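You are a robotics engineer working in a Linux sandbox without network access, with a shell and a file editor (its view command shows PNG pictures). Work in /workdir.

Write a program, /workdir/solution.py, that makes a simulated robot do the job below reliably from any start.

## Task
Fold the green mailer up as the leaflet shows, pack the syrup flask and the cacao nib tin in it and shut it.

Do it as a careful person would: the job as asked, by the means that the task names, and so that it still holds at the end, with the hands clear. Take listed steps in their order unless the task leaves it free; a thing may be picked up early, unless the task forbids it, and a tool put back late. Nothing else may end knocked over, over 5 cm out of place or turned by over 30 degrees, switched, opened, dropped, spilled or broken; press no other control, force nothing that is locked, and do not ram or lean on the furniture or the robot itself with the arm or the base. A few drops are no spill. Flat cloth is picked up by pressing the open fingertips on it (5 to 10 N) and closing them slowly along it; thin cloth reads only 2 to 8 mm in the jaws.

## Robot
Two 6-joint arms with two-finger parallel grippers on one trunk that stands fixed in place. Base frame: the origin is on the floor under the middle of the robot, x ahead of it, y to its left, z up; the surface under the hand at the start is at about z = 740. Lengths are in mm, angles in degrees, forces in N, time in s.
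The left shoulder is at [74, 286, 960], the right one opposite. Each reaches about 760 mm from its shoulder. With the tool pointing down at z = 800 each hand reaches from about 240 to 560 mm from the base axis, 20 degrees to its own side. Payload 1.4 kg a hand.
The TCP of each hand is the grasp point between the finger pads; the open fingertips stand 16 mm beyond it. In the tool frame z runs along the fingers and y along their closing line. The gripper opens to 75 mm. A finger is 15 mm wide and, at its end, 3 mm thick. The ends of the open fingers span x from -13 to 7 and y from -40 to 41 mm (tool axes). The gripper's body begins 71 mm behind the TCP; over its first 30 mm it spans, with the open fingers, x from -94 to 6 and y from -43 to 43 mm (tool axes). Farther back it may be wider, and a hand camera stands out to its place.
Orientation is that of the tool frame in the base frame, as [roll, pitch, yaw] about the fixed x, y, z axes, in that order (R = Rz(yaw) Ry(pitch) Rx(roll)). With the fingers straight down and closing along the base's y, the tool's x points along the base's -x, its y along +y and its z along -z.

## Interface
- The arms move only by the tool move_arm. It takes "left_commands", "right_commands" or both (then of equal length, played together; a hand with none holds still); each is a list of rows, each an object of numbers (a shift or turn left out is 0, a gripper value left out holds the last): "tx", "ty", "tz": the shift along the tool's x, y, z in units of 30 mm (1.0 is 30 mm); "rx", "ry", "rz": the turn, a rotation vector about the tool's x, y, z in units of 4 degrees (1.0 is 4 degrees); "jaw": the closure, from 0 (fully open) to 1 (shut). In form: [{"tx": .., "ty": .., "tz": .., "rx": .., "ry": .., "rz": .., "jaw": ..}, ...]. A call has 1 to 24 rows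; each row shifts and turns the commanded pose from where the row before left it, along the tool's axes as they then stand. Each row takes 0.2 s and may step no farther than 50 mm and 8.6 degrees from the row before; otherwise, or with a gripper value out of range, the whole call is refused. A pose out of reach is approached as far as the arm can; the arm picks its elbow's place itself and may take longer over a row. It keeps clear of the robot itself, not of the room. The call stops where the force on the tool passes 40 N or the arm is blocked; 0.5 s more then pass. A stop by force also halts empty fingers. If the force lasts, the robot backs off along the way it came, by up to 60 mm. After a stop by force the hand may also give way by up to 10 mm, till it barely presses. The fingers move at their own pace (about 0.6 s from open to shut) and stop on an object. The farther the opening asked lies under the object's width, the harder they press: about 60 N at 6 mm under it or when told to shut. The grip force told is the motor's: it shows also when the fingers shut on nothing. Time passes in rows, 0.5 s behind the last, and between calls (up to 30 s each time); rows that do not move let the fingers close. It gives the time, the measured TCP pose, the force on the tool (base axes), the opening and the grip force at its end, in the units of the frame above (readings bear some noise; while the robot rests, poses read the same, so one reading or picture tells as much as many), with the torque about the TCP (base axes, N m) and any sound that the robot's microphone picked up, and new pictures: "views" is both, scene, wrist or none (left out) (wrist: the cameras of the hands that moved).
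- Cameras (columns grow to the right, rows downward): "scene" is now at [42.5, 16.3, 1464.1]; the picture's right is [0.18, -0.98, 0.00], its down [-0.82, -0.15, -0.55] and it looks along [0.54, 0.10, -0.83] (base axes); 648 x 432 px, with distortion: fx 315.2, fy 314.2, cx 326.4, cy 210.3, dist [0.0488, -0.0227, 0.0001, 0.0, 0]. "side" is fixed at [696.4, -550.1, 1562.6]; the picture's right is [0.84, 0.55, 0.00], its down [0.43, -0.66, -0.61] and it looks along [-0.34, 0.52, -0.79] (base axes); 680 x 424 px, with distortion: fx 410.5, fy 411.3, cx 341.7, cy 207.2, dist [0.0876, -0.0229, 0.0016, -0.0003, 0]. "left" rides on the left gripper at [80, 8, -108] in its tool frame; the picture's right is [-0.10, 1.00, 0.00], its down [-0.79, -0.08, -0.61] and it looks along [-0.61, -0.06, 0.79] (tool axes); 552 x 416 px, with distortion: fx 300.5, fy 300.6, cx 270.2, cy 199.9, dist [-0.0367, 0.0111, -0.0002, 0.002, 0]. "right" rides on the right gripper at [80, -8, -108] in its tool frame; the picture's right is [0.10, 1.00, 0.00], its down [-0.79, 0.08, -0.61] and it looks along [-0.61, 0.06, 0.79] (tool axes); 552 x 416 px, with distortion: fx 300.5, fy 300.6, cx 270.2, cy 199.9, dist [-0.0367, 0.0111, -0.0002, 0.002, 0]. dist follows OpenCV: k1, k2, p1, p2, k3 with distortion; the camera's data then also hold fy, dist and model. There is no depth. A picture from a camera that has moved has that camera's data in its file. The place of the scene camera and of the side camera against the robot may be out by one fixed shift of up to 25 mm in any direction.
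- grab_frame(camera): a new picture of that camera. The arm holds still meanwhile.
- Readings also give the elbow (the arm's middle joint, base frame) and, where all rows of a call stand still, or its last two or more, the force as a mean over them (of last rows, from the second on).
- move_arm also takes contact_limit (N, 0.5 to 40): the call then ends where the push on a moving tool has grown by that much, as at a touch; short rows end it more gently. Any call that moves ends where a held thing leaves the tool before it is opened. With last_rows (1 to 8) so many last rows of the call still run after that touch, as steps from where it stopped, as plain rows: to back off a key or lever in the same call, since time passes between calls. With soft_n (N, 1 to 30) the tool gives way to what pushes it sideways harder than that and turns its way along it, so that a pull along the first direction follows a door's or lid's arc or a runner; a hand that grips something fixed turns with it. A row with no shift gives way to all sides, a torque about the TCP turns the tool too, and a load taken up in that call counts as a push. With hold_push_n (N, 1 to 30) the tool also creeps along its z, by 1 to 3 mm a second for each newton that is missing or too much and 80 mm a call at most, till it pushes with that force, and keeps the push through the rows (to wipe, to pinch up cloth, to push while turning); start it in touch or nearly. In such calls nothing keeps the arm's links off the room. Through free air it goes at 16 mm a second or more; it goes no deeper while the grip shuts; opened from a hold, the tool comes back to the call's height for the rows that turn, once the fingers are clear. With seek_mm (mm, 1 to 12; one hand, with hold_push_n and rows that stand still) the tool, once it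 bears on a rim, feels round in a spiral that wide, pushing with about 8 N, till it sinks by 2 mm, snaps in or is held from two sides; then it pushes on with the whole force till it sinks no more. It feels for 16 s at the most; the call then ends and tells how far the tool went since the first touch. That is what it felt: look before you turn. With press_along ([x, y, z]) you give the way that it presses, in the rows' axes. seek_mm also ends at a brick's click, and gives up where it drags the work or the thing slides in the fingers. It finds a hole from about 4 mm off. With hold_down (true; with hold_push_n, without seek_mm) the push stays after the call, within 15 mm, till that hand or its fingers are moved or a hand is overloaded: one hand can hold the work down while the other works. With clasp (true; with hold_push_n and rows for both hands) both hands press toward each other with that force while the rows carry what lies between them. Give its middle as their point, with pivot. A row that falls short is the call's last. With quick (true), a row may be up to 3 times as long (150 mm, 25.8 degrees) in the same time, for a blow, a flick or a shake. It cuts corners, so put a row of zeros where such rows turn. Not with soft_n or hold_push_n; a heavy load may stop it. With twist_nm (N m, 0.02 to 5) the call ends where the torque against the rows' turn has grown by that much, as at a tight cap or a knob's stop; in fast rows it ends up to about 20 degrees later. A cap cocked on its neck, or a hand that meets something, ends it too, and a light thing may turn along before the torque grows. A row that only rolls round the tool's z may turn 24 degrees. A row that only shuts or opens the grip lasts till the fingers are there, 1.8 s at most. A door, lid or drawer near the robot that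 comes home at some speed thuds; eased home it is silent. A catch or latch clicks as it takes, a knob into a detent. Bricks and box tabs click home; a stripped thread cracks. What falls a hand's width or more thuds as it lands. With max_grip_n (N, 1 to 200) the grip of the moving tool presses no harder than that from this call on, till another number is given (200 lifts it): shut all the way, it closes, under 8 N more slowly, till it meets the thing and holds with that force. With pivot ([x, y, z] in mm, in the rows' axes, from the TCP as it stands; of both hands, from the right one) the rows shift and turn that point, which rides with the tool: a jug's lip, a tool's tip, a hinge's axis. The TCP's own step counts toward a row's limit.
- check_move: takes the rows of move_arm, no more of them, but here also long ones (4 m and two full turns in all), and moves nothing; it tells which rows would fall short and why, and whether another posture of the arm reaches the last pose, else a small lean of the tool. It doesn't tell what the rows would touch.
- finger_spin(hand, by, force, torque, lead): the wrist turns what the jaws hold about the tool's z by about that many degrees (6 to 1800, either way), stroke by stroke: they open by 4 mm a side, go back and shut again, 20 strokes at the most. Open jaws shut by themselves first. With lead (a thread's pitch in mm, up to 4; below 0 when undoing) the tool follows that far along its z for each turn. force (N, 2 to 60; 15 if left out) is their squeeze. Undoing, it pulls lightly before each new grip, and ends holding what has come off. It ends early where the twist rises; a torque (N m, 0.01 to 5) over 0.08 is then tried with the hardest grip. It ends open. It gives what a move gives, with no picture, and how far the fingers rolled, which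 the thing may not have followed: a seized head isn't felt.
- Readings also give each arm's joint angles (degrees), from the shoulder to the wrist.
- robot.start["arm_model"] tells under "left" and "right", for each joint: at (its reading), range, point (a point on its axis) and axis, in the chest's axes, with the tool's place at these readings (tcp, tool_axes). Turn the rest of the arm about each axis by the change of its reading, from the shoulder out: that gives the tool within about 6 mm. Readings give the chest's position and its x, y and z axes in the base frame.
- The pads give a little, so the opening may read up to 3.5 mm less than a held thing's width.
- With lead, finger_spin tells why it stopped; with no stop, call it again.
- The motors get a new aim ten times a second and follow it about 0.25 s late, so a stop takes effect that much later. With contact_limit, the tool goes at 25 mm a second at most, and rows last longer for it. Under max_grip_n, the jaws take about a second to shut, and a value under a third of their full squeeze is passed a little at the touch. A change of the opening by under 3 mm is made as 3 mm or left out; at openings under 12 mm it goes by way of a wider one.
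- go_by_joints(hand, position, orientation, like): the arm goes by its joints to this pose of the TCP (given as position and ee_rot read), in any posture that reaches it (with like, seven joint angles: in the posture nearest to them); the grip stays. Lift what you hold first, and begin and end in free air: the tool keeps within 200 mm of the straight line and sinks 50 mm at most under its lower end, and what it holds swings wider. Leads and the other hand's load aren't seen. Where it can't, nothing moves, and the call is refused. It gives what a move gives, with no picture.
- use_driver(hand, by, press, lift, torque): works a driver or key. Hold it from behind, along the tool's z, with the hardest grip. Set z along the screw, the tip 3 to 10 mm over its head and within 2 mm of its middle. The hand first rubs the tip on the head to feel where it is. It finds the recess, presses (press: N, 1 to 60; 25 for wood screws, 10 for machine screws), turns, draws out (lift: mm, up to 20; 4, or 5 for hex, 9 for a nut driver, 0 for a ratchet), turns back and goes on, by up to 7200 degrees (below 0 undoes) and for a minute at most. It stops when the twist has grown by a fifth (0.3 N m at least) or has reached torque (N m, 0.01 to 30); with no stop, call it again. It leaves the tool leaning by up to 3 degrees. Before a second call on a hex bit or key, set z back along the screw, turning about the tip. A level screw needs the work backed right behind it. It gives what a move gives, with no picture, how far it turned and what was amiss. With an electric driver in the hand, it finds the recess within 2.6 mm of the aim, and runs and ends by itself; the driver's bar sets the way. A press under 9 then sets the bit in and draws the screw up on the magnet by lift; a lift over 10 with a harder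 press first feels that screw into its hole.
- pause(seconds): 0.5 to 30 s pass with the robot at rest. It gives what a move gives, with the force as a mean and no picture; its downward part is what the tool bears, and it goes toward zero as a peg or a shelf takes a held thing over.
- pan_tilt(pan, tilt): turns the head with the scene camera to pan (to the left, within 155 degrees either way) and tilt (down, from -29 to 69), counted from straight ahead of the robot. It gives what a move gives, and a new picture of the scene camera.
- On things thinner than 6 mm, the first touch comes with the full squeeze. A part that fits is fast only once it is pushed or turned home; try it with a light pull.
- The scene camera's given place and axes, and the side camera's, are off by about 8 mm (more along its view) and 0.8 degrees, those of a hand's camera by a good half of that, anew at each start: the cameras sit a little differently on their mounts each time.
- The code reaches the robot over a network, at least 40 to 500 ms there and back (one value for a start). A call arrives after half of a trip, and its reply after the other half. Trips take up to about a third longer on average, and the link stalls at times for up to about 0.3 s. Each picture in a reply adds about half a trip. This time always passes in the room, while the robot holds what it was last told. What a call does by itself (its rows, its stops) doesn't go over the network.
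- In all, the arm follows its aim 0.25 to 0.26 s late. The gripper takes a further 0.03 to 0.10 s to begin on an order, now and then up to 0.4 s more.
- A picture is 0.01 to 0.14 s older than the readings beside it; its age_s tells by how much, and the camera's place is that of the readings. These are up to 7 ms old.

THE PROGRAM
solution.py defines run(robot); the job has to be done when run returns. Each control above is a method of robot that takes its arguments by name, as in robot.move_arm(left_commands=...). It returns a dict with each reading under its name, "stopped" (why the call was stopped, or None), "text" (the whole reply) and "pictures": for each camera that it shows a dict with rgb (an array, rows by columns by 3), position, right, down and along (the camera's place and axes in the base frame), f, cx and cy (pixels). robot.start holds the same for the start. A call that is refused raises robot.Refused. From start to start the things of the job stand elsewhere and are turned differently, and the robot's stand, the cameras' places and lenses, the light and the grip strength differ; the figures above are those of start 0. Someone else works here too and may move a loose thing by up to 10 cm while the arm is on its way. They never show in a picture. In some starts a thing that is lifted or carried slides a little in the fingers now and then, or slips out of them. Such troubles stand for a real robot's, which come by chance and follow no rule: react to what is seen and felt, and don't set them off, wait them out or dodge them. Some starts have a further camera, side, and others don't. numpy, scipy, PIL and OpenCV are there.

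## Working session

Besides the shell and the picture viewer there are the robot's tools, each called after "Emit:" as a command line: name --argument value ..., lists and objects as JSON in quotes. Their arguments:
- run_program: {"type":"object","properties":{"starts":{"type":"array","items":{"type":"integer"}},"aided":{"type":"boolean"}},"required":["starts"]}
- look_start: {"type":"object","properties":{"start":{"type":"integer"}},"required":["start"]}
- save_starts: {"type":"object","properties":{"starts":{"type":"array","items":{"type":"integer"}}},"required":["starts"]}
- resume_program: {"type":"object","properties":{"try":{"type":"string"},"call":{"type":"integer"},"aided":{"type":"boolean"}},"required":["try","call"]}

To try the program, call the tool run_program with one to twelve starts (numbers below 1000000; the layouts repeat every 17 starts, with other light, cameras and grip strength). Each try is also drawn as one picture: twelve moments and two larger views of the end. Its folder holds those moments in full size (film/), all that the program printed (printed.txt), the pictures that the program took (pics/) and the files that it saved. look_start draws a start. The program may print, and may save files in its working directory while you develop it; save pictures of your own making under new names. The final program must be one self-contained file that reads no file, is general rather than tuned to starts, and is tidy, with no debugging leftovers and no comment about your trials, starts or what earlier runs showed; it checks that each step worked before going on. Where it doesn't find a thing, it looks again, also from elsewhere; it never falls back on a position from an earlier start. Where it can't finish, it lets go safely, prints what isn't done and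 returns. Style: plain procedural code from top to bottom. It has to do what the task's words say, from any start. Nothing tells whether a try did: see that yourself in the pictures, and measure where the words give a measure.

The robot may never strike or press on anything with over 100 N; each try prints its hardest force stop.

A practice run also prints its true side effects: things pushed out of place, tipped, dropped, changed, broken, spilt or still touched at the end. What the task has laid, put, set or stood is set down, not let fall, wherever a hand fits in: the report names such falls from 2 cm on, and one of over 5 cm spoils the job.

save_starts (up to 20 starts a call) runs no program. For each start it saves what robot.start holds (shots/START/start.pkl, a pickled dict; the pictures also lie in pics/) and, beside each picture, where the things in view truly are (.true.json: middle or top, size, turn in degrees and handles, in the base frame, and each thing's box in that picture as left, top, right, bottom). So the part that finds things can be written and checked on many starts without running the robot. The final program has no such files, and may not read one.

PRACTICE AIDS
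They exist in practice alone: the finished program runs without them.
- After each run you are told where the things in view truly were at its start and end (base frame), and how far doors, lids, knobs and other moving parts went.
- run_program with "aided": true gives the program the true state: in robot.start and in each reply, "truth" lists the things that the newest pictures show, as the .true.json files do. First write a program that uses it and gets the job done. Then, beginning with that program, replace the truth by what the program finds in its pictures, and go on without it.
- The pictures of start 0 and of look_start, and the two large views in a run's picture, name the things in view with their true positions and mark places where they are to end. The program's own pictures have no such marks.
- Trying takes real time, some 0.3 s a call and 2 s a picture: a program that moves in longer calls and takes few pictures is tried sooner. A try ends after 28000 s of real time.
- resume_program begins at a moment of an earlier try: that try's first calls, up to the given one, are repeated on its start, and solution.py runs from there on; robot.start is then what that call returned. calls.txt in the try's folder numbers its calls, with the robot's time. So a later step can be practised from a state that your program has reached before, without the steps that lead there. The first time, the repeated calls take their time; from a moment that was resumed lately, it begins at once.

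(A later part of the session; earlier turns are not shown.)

```bash
cd /workdir; awk '/== STAGE 8/{f=1} f' runs/046_start3/out.txt | cut -c1-210 | head -60
```

```text
== STAGE 8 close_right_wall call 190 t 449.4 real 1587
191   SURVEY close_right_wall:504 (371 3 -89) true (372 3 741 -89 0) amiss 0.00 back 44/45 front 54/54 Lfe 80/78 Lbe 66/64 Rwal 63/64 Rtop -3/-1 Rlin 3/-1 cpu 1.2 | 
192 t456 hold:322 r(38 -6 45) lag(3 -3 -5) F(1 -1 0) o30 | 
193 t458 hold:323 r(38 -4 7) lag(1 0 -4) F(0 0 22) o30 | 
194 t462 close_right_wall:506 l(-123 6 130) lag(3 -6 -5) F(-1 0 1) o30 | 
195 t463 draw_wall:412 l(-75 67 104) lag(1 -3 -4) F(0 -1 1) o24 | 
196 t465 draw_wall:413 l(-80 67 69) lag(6 -3 1) F(0 -1 2) o24 | Lbe=62
197 t467 draw_wall:414 l(-82 24 63) lag(8 2 3) F(-1 -3 5) o24 | Lbe=58 back=83 Rwal=62
198 t469 draw_wall:416 l(-82 26 97) lag(0 -2 0) F(0 -2 0) o24 | Lbe=63 back=66
199 t471 draw_wall:412 l(-75 -45 100) lag(1 -6 0) F(0 3 -1) o24 | 
200 t473 draw_wall:413 l(-77 -40 74) lag(3 -10 -4) F(0 2 6) o24 | front=57
201 t474 draw_wall:414 l(-78 -17 65) lag(4 -9 1) F(0 -2 4) o24 | front=78
202 t476 draw_wall:416 l(-80 -14 99) lag(2 -3 0) F(1 -2 0) o24 | Lfe=77 front=70
203 t478 close_end_walls:427 l(-75 3 100) lag(3 -3 -2) F(0 0 0) o75 | 
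204 t479 close_end_walls:428 l(-73 5 87) lag(1 -5 -5) F(-1 -2 1) o75 | 
205 t480 close_end_walls:428 l(-74 0 84) lag(2 -5 -2) F(1 0 0) o75 | 
206 t482 close_end_walls:429 l(-77 1 69) lag(5 -6 -1) F(-1 1 9) o74 | Lfe=79
207 t483 close_end_walls:431 l(-80 8 62) lag(8 -13 4) F(-2 2 12) o50 | Lfe=75 back=63 front=88
208 t484 close_end_walls:432 l(-83 9 56) lag(11 -14 6) F(0 1 15) o30 | Lfe=72 front=92 Rfe=89
209   SURVEY close_right_wall:512 (371 2 -89) true (372 3 741 -89 0) amiss 0.00 back 62/63 front 94/92 cpu 1.1 | 
210 t489 close_right_wall:515 l(-76 1 98) lag(4 -1 2) F(0 -1 -1) o30 | Lfe=75 front=70 Rfe=87
211   SURVEY close_right_wall:516 (370 3 -90) true (372 3 741 -89 0) amiss 0.00 back 61/63 front 93/70 Lfe 76/75 Lbe 65/63 cpu 0.9 | 
212 t491 draw_wall:412 l(-75 47 101) lag(1 -1 -1) F(0 -1 0) o24 | 
213 t493 draw_wall:413 l(-79 49 70) lag(5 -3 0) F(0 -2 6) o24 | 
214 t495 draw_wall:414 l(-78 22 62) lag(4 4 4) F(0 -1 4) o24 | back=86
215 t497 draw_wall:416 l(-80 23 97) lag(2 -1 0) F(-1 0 -1) o24 | back=65
216 t498 close_end_walls:427 l(-75 4 100) lag(3 -4 -2) F(0 0 -1) o75 | 
217 t499 close_end_walls:428 l(-74 6 87) lag(2 -6 -5) F(0 -1 2) o75 | 
218 t500 close_end_walls:428 l(-75 -2 82) lag(3 -4 0) F(0 1 0) o75 | 
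219 t502 close_end_walls:429 l(-78 -1 69) lag(6 -5 -1) F(-3 0 12) o75 | 
220 t504 close_end_walls:431 l(-80 8 64) lag(8 -15 2) F(0 3 10) o50 | front=88
221 t505 close_end_walls:432 l(-83 9 56) lag(11 -15 6) F(-2 2 16) o30 | Lfe=70 front=92 Rfe=89
222   SURVEY close_right_wall:512 (371 2 -89) true (372 3 741 -89 0) amiss 0.00 back 62/64 front 92/92 cpu 0.9 | 
223 t509 close_right_wall:515 l(-76 4 100) lag(4 -4 0) F(0 -1 -1) o30 | Lfe=73 front=70 Rfe=87
224   SURVEY close_right_wall:516 (370 3 -90) true (372 3 741 -89 0) amiss 0.00 back 62/64 front 92/70 Lfe 70/73 Lbe 65/63 cpu 0.8 | 
225 t512 draw_wall:412 l(-75 50 102) lag(1 -4 -2) F(0 -3 0) o24 | 
226 t513 draw_wall:413 l(-79 52 70) lag(5 -6 0) F(-2 -2 6) o24 | back=62
227 t515 draw_wall:414 l(-79 24 63) lag(5 2 3) F(0 2 6) o24 | Lbe=60 back=86 lid=-2
228 t517 draw_wall:416 l(-79 27 98) lag(1 -3 -1) F(1 -1 -1) o24 | Lbe=63 back=65
229 t518 close_end_walls:427 l(-75 4 100) lag(3 -4 -2) F(0 0 1) o75 | 
230 t519 close_end_walls:428 l(-74 4 86) lag(2 -4 -4) F(0 -1 1) o75 | 
231 t520 close_end_walls:428 l(-75 0 84) lag(3 -4 -2) F(-1 2 0) o75 | 
232 t522 close_end_walls:429 l(-79 2 69) lag(7 -6 -1) F(0 -1 9) o74 | 
233 t523 close_end_walls:431 l(-81 10 63) lag(9 -14 3) F(0 3 12) o50 | Lfe=70 back=63 front=87
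234 t524 close_end_walls:432 l(-85 11 55) lag(13 -15 7) F(1 1 15) o30 | Lfe=67 front=92 Rfe=89
235   SURVEY close_right_wall:512 (370 3 -90) true (372 3 741 -89 0) amiss 0.00 back 62/63 front 94/92 cpu 1.0 | 
236 t529 close_right_wall:515 l(-75 2 99) lag(3 -2 1) F(0 0 -1) o30 | Lfe=71 front=70 Rfe=87
237   SURVEY close_right_wall:516 (369 3 -90) true (372 3 741 -89 0) amiss 0.00 back 61/63 front 96/70 Lfe 65/71 Lbe 64/63 cpu 0.7 | 
  WITHDRAW the end walls do not stand up
239     
240 t532 withdraw:727 l(-71 4 103) lag(-1 -1 -1) F(0 1 1) o50 | 
241 t534 withdraw:729 l(-117 4 157) lag(2 -1 2) F(-1 1 0) o50 | 
242 t538 withdraw:730 l(-337 -75 194) lag(-1 -2 1) F(0 1 0) o50 | 
243 t539 withdraw:727 r(20 -8 10) lag(8 0 -3) F(-1 -1 19) o50 | 
244 t542 withdraw:729 r(62 -43 103) lag(-21 26 47) F(0 0 0) o50 | box=(359 -14 742 -88 0) front=66 Rwal=60 Rfe=74
245 t545 withdraw:730 r(354 -88 209) lag(-11 7 -14) F(0 -2 -1) o50 | 
246   SURVEY close_right_wall:504 (357 -14 -89) true (359 -14 742 -88 0) amiss 0.00 back 60/62 front 102/66 Lfe 40/71 Lbe 66/63 Rwal 60/60 Rtop -3/-1 Rlin 0/-1 cpu 1.1 | 
247 t550 hold:322 r(74 -50 5) lag(-33 41 35) F(2 -1 7) o30 | box=(356 -17 741 -87 0)
248 t552 hold:323 r(73 -50 0) lag(-35 46 3) F(1 -2 36) o30 | box=(356 -17 742 -87 0) Rwal=55 Rfe=71 !! SHORT
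  WITHDRAW a place is out of reach
```

```bash
cd /workdir; cat old/e18.py; ls runs | tail -30; cat runs/040*/out.txt | cut -c1-230 | head -70
```

```text
def sounds(): return [l for l in S['reply']['text'].split('\n') if not l.startswith(('t:','left','right','chest','head'))]
def seat(a,F_=24):
    s=-side(a); R=ori(a,-86,47); P=lambda z,F=0: at((s*66,-3,z),R,(0,0,-F),(-5,0,0))
    go(gap=0,**{a:[P(100)]}); go('seat',step=8,rest=1,**{a:[P(78),P(72,F_)]}); go('seated',**{a:[P(76),P(100)]})
def scoop(a):
    s=-side(a); gap=40
    def P(R,x,z,N=0,T=0,gap=40): return at((s*x,-5,z),R,(-s*N,0,T),finger(R,(s,0,-.5),gap,5))
    R1=pad(a,12,5,10); R2=pad(a,30,5,10); R3=pad(a,55,5,10)
    go(gap=gap,**{a:[at((s*200,0,90),ori(a,-60,35)),P(R1,245,60)]})
    go('down',step=20,**{a:[P(R1,243,14),P(R1,243,0,0,-2.5)]}); z0=local(here(a))[0][2]
    go('lift',step=4,**{a:[P(R1,236,z0,2,-2.5),P(R1,236,z0,3.5,-2.5),P(R1,236,z0,3,0),P(R1,235,z0+16,3,1)]})
    go('off',step=12,**{a:[P(R1,235,z0+16),P(R1,250,z0+18),P(R2,246,z0+10),P(R2,244,z0+1,0,-2.5)]})
    go('scoop',step=6,**{a:[P(R2,236,z0+1,3.5,-2.5),P(R3,235,z0+2,3.5,-2),P(R3,215,z0+2,2.5,-1)]})
def wrap(a):
    b=other(a); s=-side(a); w='r' if s>0 else 'l'; n=(w+'ow',w+'wt',w+'iw')
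    def G(*f): S['folds'].update(zip(n,f)); F(**{w+'fe':90,w+'be':90})
    G(85,0,0); go('w1',step=15,gap=58,gradual=True,**{a:[W(a,66,170,40),W(a,62,125,50,1)]})
    G(90,45,10); near('w2',a,W(a,52,99,54,2.5,1.5),step=12,mask=(1,0,1))
    G(90,97,25); go('w4',step=12,**{a:[W(a,25,98,56,2,3),W(a,0,98,55,0,4)]}); snap('side')
    G(90,90,68); go('w6',step=6,gap=35,gradual=True,**{a:[W(a,0,97,35,0,4,46),W(a,0,96,13,0,3,35)]}); near('w7',a,W(a,0,96,13,0,1,35),mask=(0,1,1),tries=2); log('   ',tab(a))
    g=S['aim'][a]; g=g._replace(p=g.p+S['box'][1]@[-s*5,0,0],point=np.zeros(3),push=np.zeros(6))
    G(90,90,90); go('w8',gap=0,gradual=True,step=4,max_grip_n=200,rest=4,**{a:g}); log('   ',tab(a))
    for k in range(2):
        if S['reply'][a+'_opening']>10: go('again',gap=0,rest=6,**{a:g}); log('   ',tab(a))
def thing(name,guess):
    if dry(): return guess
    snap('scene'); t=[t for t in S['reply']['truth'] if t['name']==name]
    return (*t[0]['centre'][:2],t[0]['yaw']) if t else guess
def swing(h,goal,n=6):
    a,b=[ik(h,(g.p-g.R@g.point,g.R))[0] for g in (S['aim'][h],goal)]
    return [spot((p,R)) for p,R in zip(*chain(h,np.linspace(a,b,n+1)[1:-1])[:2])]+[goal]
def pack(a,name,guess,floor):
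    x,y,yaw=thing(name,guess); s=-side(a); lean=15
    q=lambda R:ik(a,(vec(x,y,750),R))
    R=min([rot(2,yaw+k)@ori(a,90,lean) for k in (0,180)],key=lambda R:abs(q(R)[0][5]+50)+1000*(q(R)[1]<8))
    P=lambda z,F=0: spot((vec(x,y,TABLE+z),R),(0,0,-F)); log(name,R[:,1],yaw)
    go(gap=75,**{a:swing(a,P(110))+[P(40)]}); near('at',a,P(8),step=15,tol=2); g=S['aim'][a]
    go('grip',gap=0,max_grip_n=25,rest=5,**{a:g}); z=here(a).p[2]-TABLE
    Q=lambda h,F=0,x=0: at((s*x,6-h*.14,z+floor+h+3),ori(a,90,lean,8),(0,0,-F))
    go(**{a:P(110)}); go('carry',**{a:swing(a,Q(110-floor,0,100))+[Q(100-floor)]}); near('over',a,Q(15),tol=2,step=20); snap('side',a)
    bias=S['aim'][a].p-Q(15).p; g=Q(-1,2); g=g._replace(p=g.p+bias)
    go('down',step=8,**{a:g}); go('let',gap=60,rest=3,**{a:g._replace(push=np.zeros(6))})
    go('up',**{a:[Q(100-floor),Q(130-floor,0,215)]}); snap('scene'); log([(t['name'],t['centre'],t['yaw']) for t in S['reply'].get('truth',[]) if t['name']==name])
def both(f): return {h:f(h) for h in HANDS}
def wall_angle(): return (not dry() and ang('bw')) or 85
def wings():
    B=wall_angle()
    def P(h,w,L=36,lean=52):
        s=-side(h); n=('r' if s>0 else 'l')+'lw'; up=L-36
        G=(vec(s*(82+L),125.6+58+up*.7,CARD/2),rot(0,-90)@ori(h,90,lean))
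        p,R=compose(panel(n,{'bw':B,n:w}),G); return at(p,R)
    go(gap=50,**both(lambda h:swing(h,P(h,0,90)))); go('wing',step=20,**both(lambda h:P(h,0))); snap('side')
    go('pinch',gap=0,max_grip_n=200,rest=2,**both(lambda h:P(h,0)))
    F(rlw=78,llw=78); go('turn',step=15,**both(lambda h:[P(h,w) for w in (26,52,78)])); snap('side','scene'); log(angles())
    F(rlw=38,llw=38); go('back',step=15,**both(lambda h:[P(h,w) for w in (58,38)]))
    go('open',gap=30,rest=1,**both(lambda h:P(h,38))); go(**both(lambda h:P(h,38,85))); snap('scene'); log(angles()); mark('wings1')
    def Q(h,x,gap,N=0,front=30):
        s=-side(h); R=rot(0,-90)@ori(h,90,65); p,R=compose(panel('l',{'bw':B}),(vec(s*x,125.6+62,front),R))
        return at(p,R,(-s*N,0,0),finger(R,(0,-1,0),gap))
    go(gap=46,**both(lambda h:Q(h,165,46,0,22))); go('in',step=15,**both(lambda h:Q(h,122,46,0,24)))
    F(rlw=128,llw=128); go('push',step=12,**both(lambda h:[Q(h,85,46,4,36),Q(h,52,46,4,36)])); snap('side','scene'); log(angles())
    F(rlw=172,llw=172); go('squeeze',step=4,gap=0,gradual=True,rest=2,**both(lambda h:Q(h,48,6,0,5))); snap('side','scene'); log(angles())
    F(rlw=93,llw=93); go('open',step=8,gap=54,gradual=True,**both(lambda h:Q(h,62,54,0,40))); go(**both(lambda h:Q(h,150,54,0,40))); snap('scene'); log(angles()); mark('wings2')
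def lid(a):
    b=other(a); s=-side(a); B=wall_angle()
    def P(l,t,out=0,D=0,M=0):
        f=dict(bw=B,l=l,tf=t); F(**f); G=(vec(s*(48+out),235.3+34+out*.8,CARD/2),rot(0,-90)@ori(a,90,50))
        p,R=compose(panel('tf',f),G); return at(p,R,-D*panel('l',f)[1][:,1],twist=(M,0,0))
    go(gap=50,**{a:swing(a,P(0,0,70))}); go('tuck',step=20,**{a:P(0,0)}); go('pinch',gap=0,rest=2,**{a:P(0,0)}); snap('side')
    go('fold',step=15,**{a:[P(2,25,0,4,300),P(4,55,0,4,340),P(4,80,0,4,340)]}); snap('side','scene'); log(angles())
    go('back',step=15,**{a:[P(2,60,0,3,150),P(0,40)]}); go('open',gap=40,rest=1,**{a:P(0,40)}); go(**{a:P(0,40,50)}); snap('scene'); log(angles()); mark('tuck1')
    def T(l,t,beta,gap,push=(0,0,0),off=0):
        f=dict(bw=B,l=l,tf=t); F(**f); R=ori(a,90,40,beta)
        return at(on('tf',f,(s*20,235.3+44,-off)),R,push,finger(R,(0,-1,0),gap,5))
    go(gap=64,**{a:[T(0,40,10,64,off=40)._replace(p=T(0,40,10,64).p+[0,-s*30,55]),T(0,40,5,64,off=12)]})
    near('down',a,[T(0,45,5,64,(0,-.5,-1)),T(4,75,0,64,(0,-.5,-7)),T(8,108,-10,64,(0,1,-8))],step=10,tol=3); snap('side','scene'); log(angles()); mark('tuck2')
    go('wedge',step=8,gap=50,gradual=True,**{a:T(15,112,-14,50,(0,1,-7))}); snap('side','scene'); log(angles())
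    go('lower',step=12,**{a:[T(35,112,-5,50,(0,1,-6)),T(55,112,12,50,(0,1,-6))]}); snap('side','scene'); log(angles()); mark('above')
    near('in',a,T(72,110,25,50,(0,1,-6)),step=8,tol=3); snap('side','scene'); log(angles()); mark('in')
    def L(l,gap,D=5):
        f=dict(bw=B,l=l,tf=95); F(**f); R=ori(a,90,40,6)
        return at(on('l',f,(s*20,235.3-40,0)),R,(0,0,-D),finger(R,(0,1,0),gap,5))
    go('let',step=6,gap=75,gradual=True,**{a:L(76,75)}); snap('side','scene'); log(angles())
    go('press',step=8,**{a:[L(88,75),L(97,75,13)]}); snap('side','scene'); log(angles())
    g=L(97,75,0); go('off',**{a:[g,g._replace(p=g.p+[0,0,70])]})
def tab(a):
    w=a[0]; f=A(w+'ow',w+'wt',w+'iw')
    if dry() or None in f: return f
    r=np.radians(np.cumsum(f)); L=[69.1,6.7,69.7]; return f,'x %.1f z %.1f'%(93.2+np.cos(r)@L,1.4+np.sin(r)@L)
def K(a,z,T=0,lean=0,N=0): s=-side(a); return at((s*90,-8,z),rot(0,19)@pad(a,lean),(s*N,0,-T))
def slide(a,z,lean):
    g=S['aim'][a]._replace(push=vec(0,0,-18,0,0,0)); go('down',step=8,**{a:g}); log('   ',tab(a))
    for n in (13,9,6):
        go('ease %d'%n,gap=0,max_grip_n=n,rest=4,**{a:g}); log('   ',tab(a),S['reply'][a+'_grasp_force'])
        if not dry() and (ang(a[0]+'wt') or 0)>76: break
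    return dry() or (ang(a[0]+'wt') or 0)>73
def main(robot):
    restore(robot,ST); S['folds'].update(fw=86,bw=86,rwt=90,riw=90); a='right'; b='left'; true_box((368,8,-90))
    ok=slide(a,34,-3); mark('slid')
    go('grip',gap=0,max_grip_n=200,rest=3,right=K(a,30,12)); log('   ',tab(a))
    wrap(b); ok2=slide(b,24,0); mark('slid2')
    go('open',gap=30,max_grip_n=200,rest=2,left=K(b,15,0)); log('   ',tab(b))
    go('open',gap=30,max_grip_n=200,rest=2,right=K(a,25,0)); log('   ',tab(a))
    if not ok2: return
    go(left=[K(b,105),at((-150,-10,125),ori(b,-30,35))],right=[K(a,105),at((150,-10,125),ori(a,-30,35))]); true_box((368,8,-90))
    seat(b); log('   ',tab(b)); go(left=[at((-150,-10,125),ori(b,-30,35)),park(b)]); seat(a); log('   ',tab(a)); go(right=[at((150,-10,125),ori(a,-30,35)),park(a)])
    true_box((368,8,-90)); snap('side'); log(angles()); mark('box')
    if not dry() and min(ang('liw') or 90,ang('riw') or 90)<80: return
    pack(b,'syrup flask',(363,335,62),CARD); pack(a,'cacao nib tin',(369,-333,85),CARD+22); true_box((368,8,-90)); mark('packed')
    wings(); true_box((368,8,-90)); go(left=swing(b,park(b))); lid(a)
    go(right=park(a)); snap('side','scene'); log(angles())
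028_start1
029_start1
030_start1
031_start1
032_start1
033_start1
034_start1
035_start1
036_start1
037_start1
038_start1
039_start1
040_start1
041_start1
042_start1
043_start1
044_start1
045_start1
046_start0
046_start1
046_start10
046_start11
046_start13
046_start2
046_start3
046_start4
046_start5
046_start6
046_start7
046_start8
down t 352.5 | r [84.5  2.  40.4] lag [  4.5 -10.   -4.4] F [-0.8  1.7 18.1] o 8 | box(368,7,742,-90,t0) bw=85 fw=84 lfe=84 low=41 rfe=90 riw=113 row=90 rwt=67
    ([90.1, 67.1, 112.9], 'x 87.0 z 3.4')
ease 13 t 354.4 | r [84.1  0.2 39.3] lag [ 4.9 -8.2 -3.3] F [-0.8  2.4 16.7] o 9 | box(368,7,742,-90,t0) bw=84 fw=82 riw=108 rwt=72
    ([89.9, 71.9, 108.2], 'x 87.0 z 2.9') 16.4
ease 9 t 356.2 | r [83.8  0.4 39. ] lag [ 5.2 -8.4 -3. ] F [-1.2  2.5 15.9] o 9 | box(368,7,742,-90,t0) bw=83 fw=83 riw=103 rwt=77
    ([89.7, 76.9, 103.3], 'x 86.9 z 2.4') 13.1
MARK slid t 356.2 calls 4
grip t 357.8 | r [85.   0.2 38.2] lag [ 5.  -8.2 -8.2] F [ 0.2 -0.5 15.7] o 9 | box(368,7,742,-90,t0) rwt=78
    ([89.7, 77.6, 102.7], 'x 87.0 z 2.3')
w1 t 360.6 | l [-123.5  -14.7   51.7] lag [-1.5  0.7 -1.7] F [-2.1  1.1 -1.3] o 58 | box(368,7,742,-90,t0) lbe=89 lfe=89 liw=2 low=88 lwt=2
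w2 t 362.0 l [-100.3  -17.2   51.8] bias [0. 0. 0.] F [-3.7 -0.4  1.5] o58 | box(368,7,742,-90,t0) lbe=106 lfe=105 liw=12 low=92 lwt=39 riw=102
w4 t 364.4 | l [-99.  -26.2  49.8] lag [ 1.  12.2  5.2] F [-0.9 -1.1  2.2] o 58 | box(368,7,741,-90,t0) lbe=95 lfe=95 liw=34 low=91 lwt=84 riw=103
w6 t 367.4 | l [-94.5 -18.1  13.9] lag [-1.5  4.1 -0.9] F [1.8 1.4 1. ] o 35 | box(368,7,741,-90,t0) lbe=92 lfe=92 liw=73 low=90
w7 t 370.3 l [-96.4 -16.5  11.9] bias [0.  7.6 0.1] F [-0.5 -2.3  1.2] o35 | box(368,7,742,-90,t0) lbe=89 lfe=89 liw=74 low=89
    ([88.9, 84.4, 73.9], 'x 60.9 z 7.0')
w8 t 372.3 | l [-90.1 -14.3  12.1] lag [-0.9  8.   1. ] F [0.4 0.1 1.7] o 8 | box(369,6,741,-90,t0) lbe=90 lfe=90 liw=111 low=90 lwt=69
    ([90.0, 68.8, 111.2], 'x 87.0 z 3.2')
down t 374.2 | l [-87.2 -13.3  10.8] lag [-3.8  6.9  2.3] F [ 1.4  1.3 16.5] o 8 | box(369,6,741,-90,t0)
    ([90.0, 68.8, 111.2], 'x 87.0 z 3.2')
ease 13 t 376.0 | l [-87.6 -13.1  10.6] lag [-3.4  6.7  2.5] F [ 1.   0.9 17. ] o 9 | box(369,6,741,-90,t0) liw=109 lwt=71
    ([89.9, 70.8, 109.3], 'x 87.0 z 3.0') 16.3
ease 9 t 377.8 | l [-87.7 -13.1  10.3] lag [-3.3  6.7  2.8] F [ 1.2  0.2 14. ] o 9 | box(369,6,741,-90,t0) liw=106 lwt=74
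    ([89.8, 74.1, 106.1], 'x 87.0 z 2.7') 13.1
ease 6 t 379.6 | l [-88.  -13.7   7.2] lag [-3.   7.3  5.9] F [ 1.6  1.2 10.9] o 9 | box(369,6,741,-90,t0) liw=101 lwt=79
    ([89.7, 79.2, 101.1], 'x 87.0 z 2.1') 7.8
MARK slid2 t 379.6 calls 18
open t 381.4 | l [-91.5 -10.3  11.7] lag [1.5 2.3 3.3] F [ 0.5  0.4 -0.3] o 30 | box(369,6,742,-90,t0) liw=100
    ([89.6, 78.9, 100.4], 'x 85.8 z 2.1')
open t 383.0 | r [89.8 -4.5 27.8] lag [ 0.2 -3.5 -2.8] F [-0.1 -0.4  0.1] o 29 | box(369,6,741,-90,t0) riw=102 rwt=77
    ([90.0, 77.4, 101.9], 'x 85.8 z 2.3')
seat t 392.6 | l [-68.5  -7.3  69.5] lag [2.5 4.3 2.5] F [ 1.2 -0.5 25. ] o 0 | box(369,6,742,-90,t0) bw=87 fw=87 liw=88 lwt=93 rwt=78 heard: click, click
seated t 394.6 | l [-67.5  -5.2  98. ] lag [1.5 2.2 2. ] F [ 1.4 -1.9 -0.3] o 0 | box(369,6,741,-90,t0) lwt=92
    ([89.6, 91.7, 87.8], 'x 85.9 z 0.7')
seat t 404.9 | r [65.1  4.3 74. ] lag [ 0.9 -7.3 -2. ] F [-1.8  2.1 23.9] o 0 | box(368,6,742,-90,t0) bw=89 fw=89 riw=87 rwt=93 heard: click, click
seated t 406.9 | r [64.8 -2.3 98. ] lag [ 1.2 -0.7  2. ] F [ 0.3 -0.1 -0.8] o 0 | box(368,5,741,-90,t0) rwt=92
    ([89.6, 92.1, 87.3], 'x 85.8 z 0.6')
box(368,5,741,-90,t0)
MARK box t 411.0 calls 32
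syrup flask [-0.9  0.5  0. ] 62.0
at t 420.5 l [-330.9   -4.1    8.4] bias [-3.3  1.4  0.7] F [-0.5 -0.5  0. ] o75 | box(368,5,741,-90,t0)
grip t 423.8 | l [-331.6   -3.5    8.4] lag [-1.7 -0.2  0.3] F [-0.2 -0.8 -0.2] o 52 | box(368,5,741,-90,t0)
carry t 432.3 | l [ -4.8 -12.2 107.8] lag [4.8 4.6 3.6] F [-2.5 -1.  -1. ] o 52 | box(368,5,741,-90,t0)
over t 436.1 l [ 0.1  5.1 28.9] bias [2.3 5.1 1.9] F [-0.4 -2.1 -0.9] o52 | box(368,5,742,-90,t1)
down t 438.3 | l [-1.2  4.1 16.9] lag [ 3.5  7.2 -1.8] F [-1.4 -0.6  4.9] o 52 | box(368,5,741,-90,t0) l=-3
let t 439.9 | l [ 1.5  8.3 17.7] lag [ 0.8  3.  -2.6] F [-0.7 -0.6 -0.1] o 60 | box(368,5,742,-90,t0)
up t 442.7 | l [-214.3  -11.6  140.7] lag [-0.7 -0.2  0.7] F [1.3 2.6 1. ] o 60 | box(368,5,741,-90,t0)
[('syrup flask', [374.0, 7.0, 754.0], -89.0)]
cacao nib tin [-1.   0.1  0. ] 85.0
at t 451.1 r [337.3   0.7   6.5] bias [ 0.3 -4.6 -0.7] F [ 1.2  1.5 -1.6] o75 | box(368,5,741,-90,t0)
grip t 454.3 | r [336.4   1.    6.1] lag [ 1.9 -4.6  1.2] F [-0.9  0.2  0.8] o 52 | box(368,5,741,-90,t0)
carry t 459.7 | r [  2.   -3.7 111.5] lag [-2.  -0.8 -2.4] F [ 2.3 -2.2 -0.8] o 52 | box(368,5,741,-90,t0)
over t 464.2 r [ 1.3  3.1 47.6] bias [-1.  -2.8  0.8] F [-0.1  0.2 -0.7] o52 | box(368,5,741,-90,t0)
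down t 466.5 | r [ 1.4  1.7 34.5] lag [-2.4  1.7 -0.8] F [0.4 0.8 4.3] o 52 | box(368,5,741,-90,t0)
let t 468.1 | r [-0.9  4.6 35.5] lag [-0.  -1.2 -1.9] F [ 0.9 -0.2  0.5] o 60 | box(368,5,741,-90,t0)
up t 470.9 | r [213.3  -6.4 138.6] lag [ 1.7 -2.3  0.5] F [-1.4 -0.3 -0.8] o 60 | box(368,5,741,-90,t0)
[('cacao nib tin', [370.0, 0.0, 775.0], 88.0)]
MARK packed t 470.9 calls 69
wing t 475.7 | l [-117.8   59.4  132.2] lag [-0.2 -1.1 -3.7] F [ 0.   1.  -0.2] o 52 | r [117.6  62.8 132.7] lag [ 0.4 -4.5 -4.2] F [-0.6 -2.4  1.2] o 49 | box(368,5,741,-90,t0)
pinch t 477.9 | l [-117.9   58.8  129.6] lag [-0.1 -0.5 -1.1] F [-0.8 -0.5 -0.8] o 2 | r [116.6  61.2 131.5] lag [ 1.4 -2.9 -3. ] F [-1.2  1.5  0.9] o 2 | box(373,5,741,-89,t0)
turn t 481.2 | l [-93.2  25.2 129.5] lag [ 3.7 -2.2 -0.5] F [ 0.   0.2 -2.1] o 2 | r [ 90.8  26.1 130.6] lag [-1.3 -3.1 -1.6] F [ 1.5 -0.4  2.5] o 2 | box(373,7,742,-90,t1) bw=90 llw=77 rlw=77
box(373,7,742,-90,t1)
back t 484.1 | l [-112.    39.   129.5] lag [ 1.7 -2.8 -0.7] F [-1.  -2.2  0.3] o 2 | r [111.4  36.7 129.5] lag [-1.  -0.6 -0.8] F [-0.4 -1.9  0.2] o 2 | box(373,7,742,-91,t0) llw=39 rlw=38
open t 485.6 | l [-111.3   36.4  128.7] lag [ 1.  -0.3  0.1] F [ 0.5  0.2 -0.2] o 30 | r [111.2  36.3 129.6] lag [-0.9 -0.2 -0.8] F [-0.7  0.3 -0.5] o 30 | box(373,7,741,-91,t0) rlw=37
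box(373,7,741,-91,t0)
MARK wings1 t 486.8 calls 80
in t 490.9 | l [-122.1   36.   133.8] lag [ 0.1 -0.2 -1. ] F [-0.7  2.  -0.2] o 46 | r [122.   38.5 133.4] lag [ 0.  -2.8 -0.6] F [1.1 1.2 0.1] o 46 | box(373,7,741,-91,t0) llw=40
push t 493.1 | l [-45.5  25.  136.8] lag [-6.5 -1.2 -3.9] F [-0.2  0.1 -0.2] o 46 | r [ 46.7  28.5 138.2] lag [ 5.3 -4.8 -5.3] F [-0.5  1.4  0.3] o 46 | box(335,8,742,-88,t0) bw=91 l=6 llw=39 rlw=39
box(335,8,742,-88,t0)
squeeze t 496.8 | l [-46.8  51.8 134. ] lag [-1.2  3.  -1.5] F [-0.1 -1.5 -0.1] o 0 | r [ 46.7  54.5 134.3] lag [ 1.3  0.3 -1.8] F [ 0.6 -0.9  0.4] o 0 | box(335,8,741,-88,t0)
box(335,8,741,-88,t0)
```

```bash
cd /workdir; awk '/== STAGE 8/{f=1} f' runs/046_start5/out.txt | cut -c1-210 | sed -n 76,100p
```

```text
209   SURVEY roll_wall:499 (369 4 -90) true (372 5 741 -89 0) amiss 0.00 Rwal 90/90 Rtop 18/78 Rlin 89/102 cpu 1.2 | 
210 t530 close_right_wall:523 l(-56 -6 64) lag(0 6 0) F(-1 0 2) o30 | box=(371 3 741 -88 0) Lfe=104 Lbe=81
211 t533 close_right_wall:524 l(-149 -3 128) lag(-1 3 2) F(0 0 0) o30 | Lfe=89
212 t536 park:15 l(-336 -76 197) lag(-1 -2 -2) F(1 2 1) o30 r(342 -79 192) lag(1 -2 3) F(-1 0 1) o30 | 
== RESULT 8 close_right_wall False | box=(371 3 741 -88 0) syrup=(433 427 751 141 0) cacao=(451 -414 750 -33 0) Lfe=89 front=88 back=83 Lbe=81 Rfe=90 Rwal=90 Rbe=90 lid=-1 Rtop=78 Rlin=102 tuck=1
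213   SURVEY close_right_wall:504 (368 2 -89) true (371 3 741 -88 0) amiss 0.00 back 84/83 front 81/88 Lfe 87/89 Lbe 87/81 Rwal 90/90 Rtop 91/78 Rlin 90/102 cpu 1.0 | 
214 t541 hold:322 r(41 -10 40) lag(1 0 0) F(0 0 2) o30 | front=83
215 t545 hold:323 r(31 -1 9) lag(7 -2 -6) F(0 0 21) o30 | 
216 t548 close_right_wall:506 l(-121 1 127) lag(1 -1 -2) F(0 1 1) o30 | 
217 t550 close_end_walls:427 l(-73 -1 100) lag(1 1 -2) F(0 -1 2) o74 | 
218 t551 close_end_walls:428 l(-71 -1 85) lag(-1 1 -3) F(0 1 2) o74 | 
219 t554 close_end_walls:429 l(-75 1 69) lag(3 -1 -1) F(-1 0 9) o74 | 
220 t555 close_end_walls:431 l(-75 7 66) lag(3 -7 0) F(-1 0 13) o50 | 
221 t556 close_end_walls:432 l(-75 16 64) lag(3 -16 -2) F(-2 -2 17) o30 | back=85
222   SURVEY close_right_wall:512 (369 1 -88) true (371 3 741 -88 0) amiss 0.00 back 81/85 front 81/83 cpu 1.0 | 
223 t561 unhold:329 r(53 -28 145) lag(-3 1 5) F(1 0 0) o30 | box=(381 0 742 -83 0) back=91 Lbe=77
224 t563 close_right_wall:520 r(215 -15 162) lag(0 1 3) F(-1 -1 0) o30 | 
225 t566 roll_wall:491 r(89 -8 13) lag(1 0 0) F(0 0 1) o36 | 
226 t569 roll_wall:492 r(95 -11 11) lag(-5 3 2) F(1 -2 1) o9 | box=(380 1 741 -84 0) Lbe=79
227 t571 lock:471 r(88 -5 14) lag(2 -3 -1) F(0 1 18) o9 | 
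228 t573 lock:473 r(87 -5 13) lag(3 -3 0) F(0 2 18) o9 | 
229 t575 lock:473 r(88 -5 13) lag(2 -3 0) F(0 2 15) o9 | 
230 t577 lock:473 r(88 -7 8) lag(2 -1 5) F(0 3 14) o10 | 
231 t579 lock:474 r(96 -10 9) lag(-6 2 6) F(1 -1 -1) o30 | box=(380 1 742 -84 0)
232 t582 lock:475 r(151 -11 127) lag(-1 1 3) F(-1 -1 0) o30 | 
```

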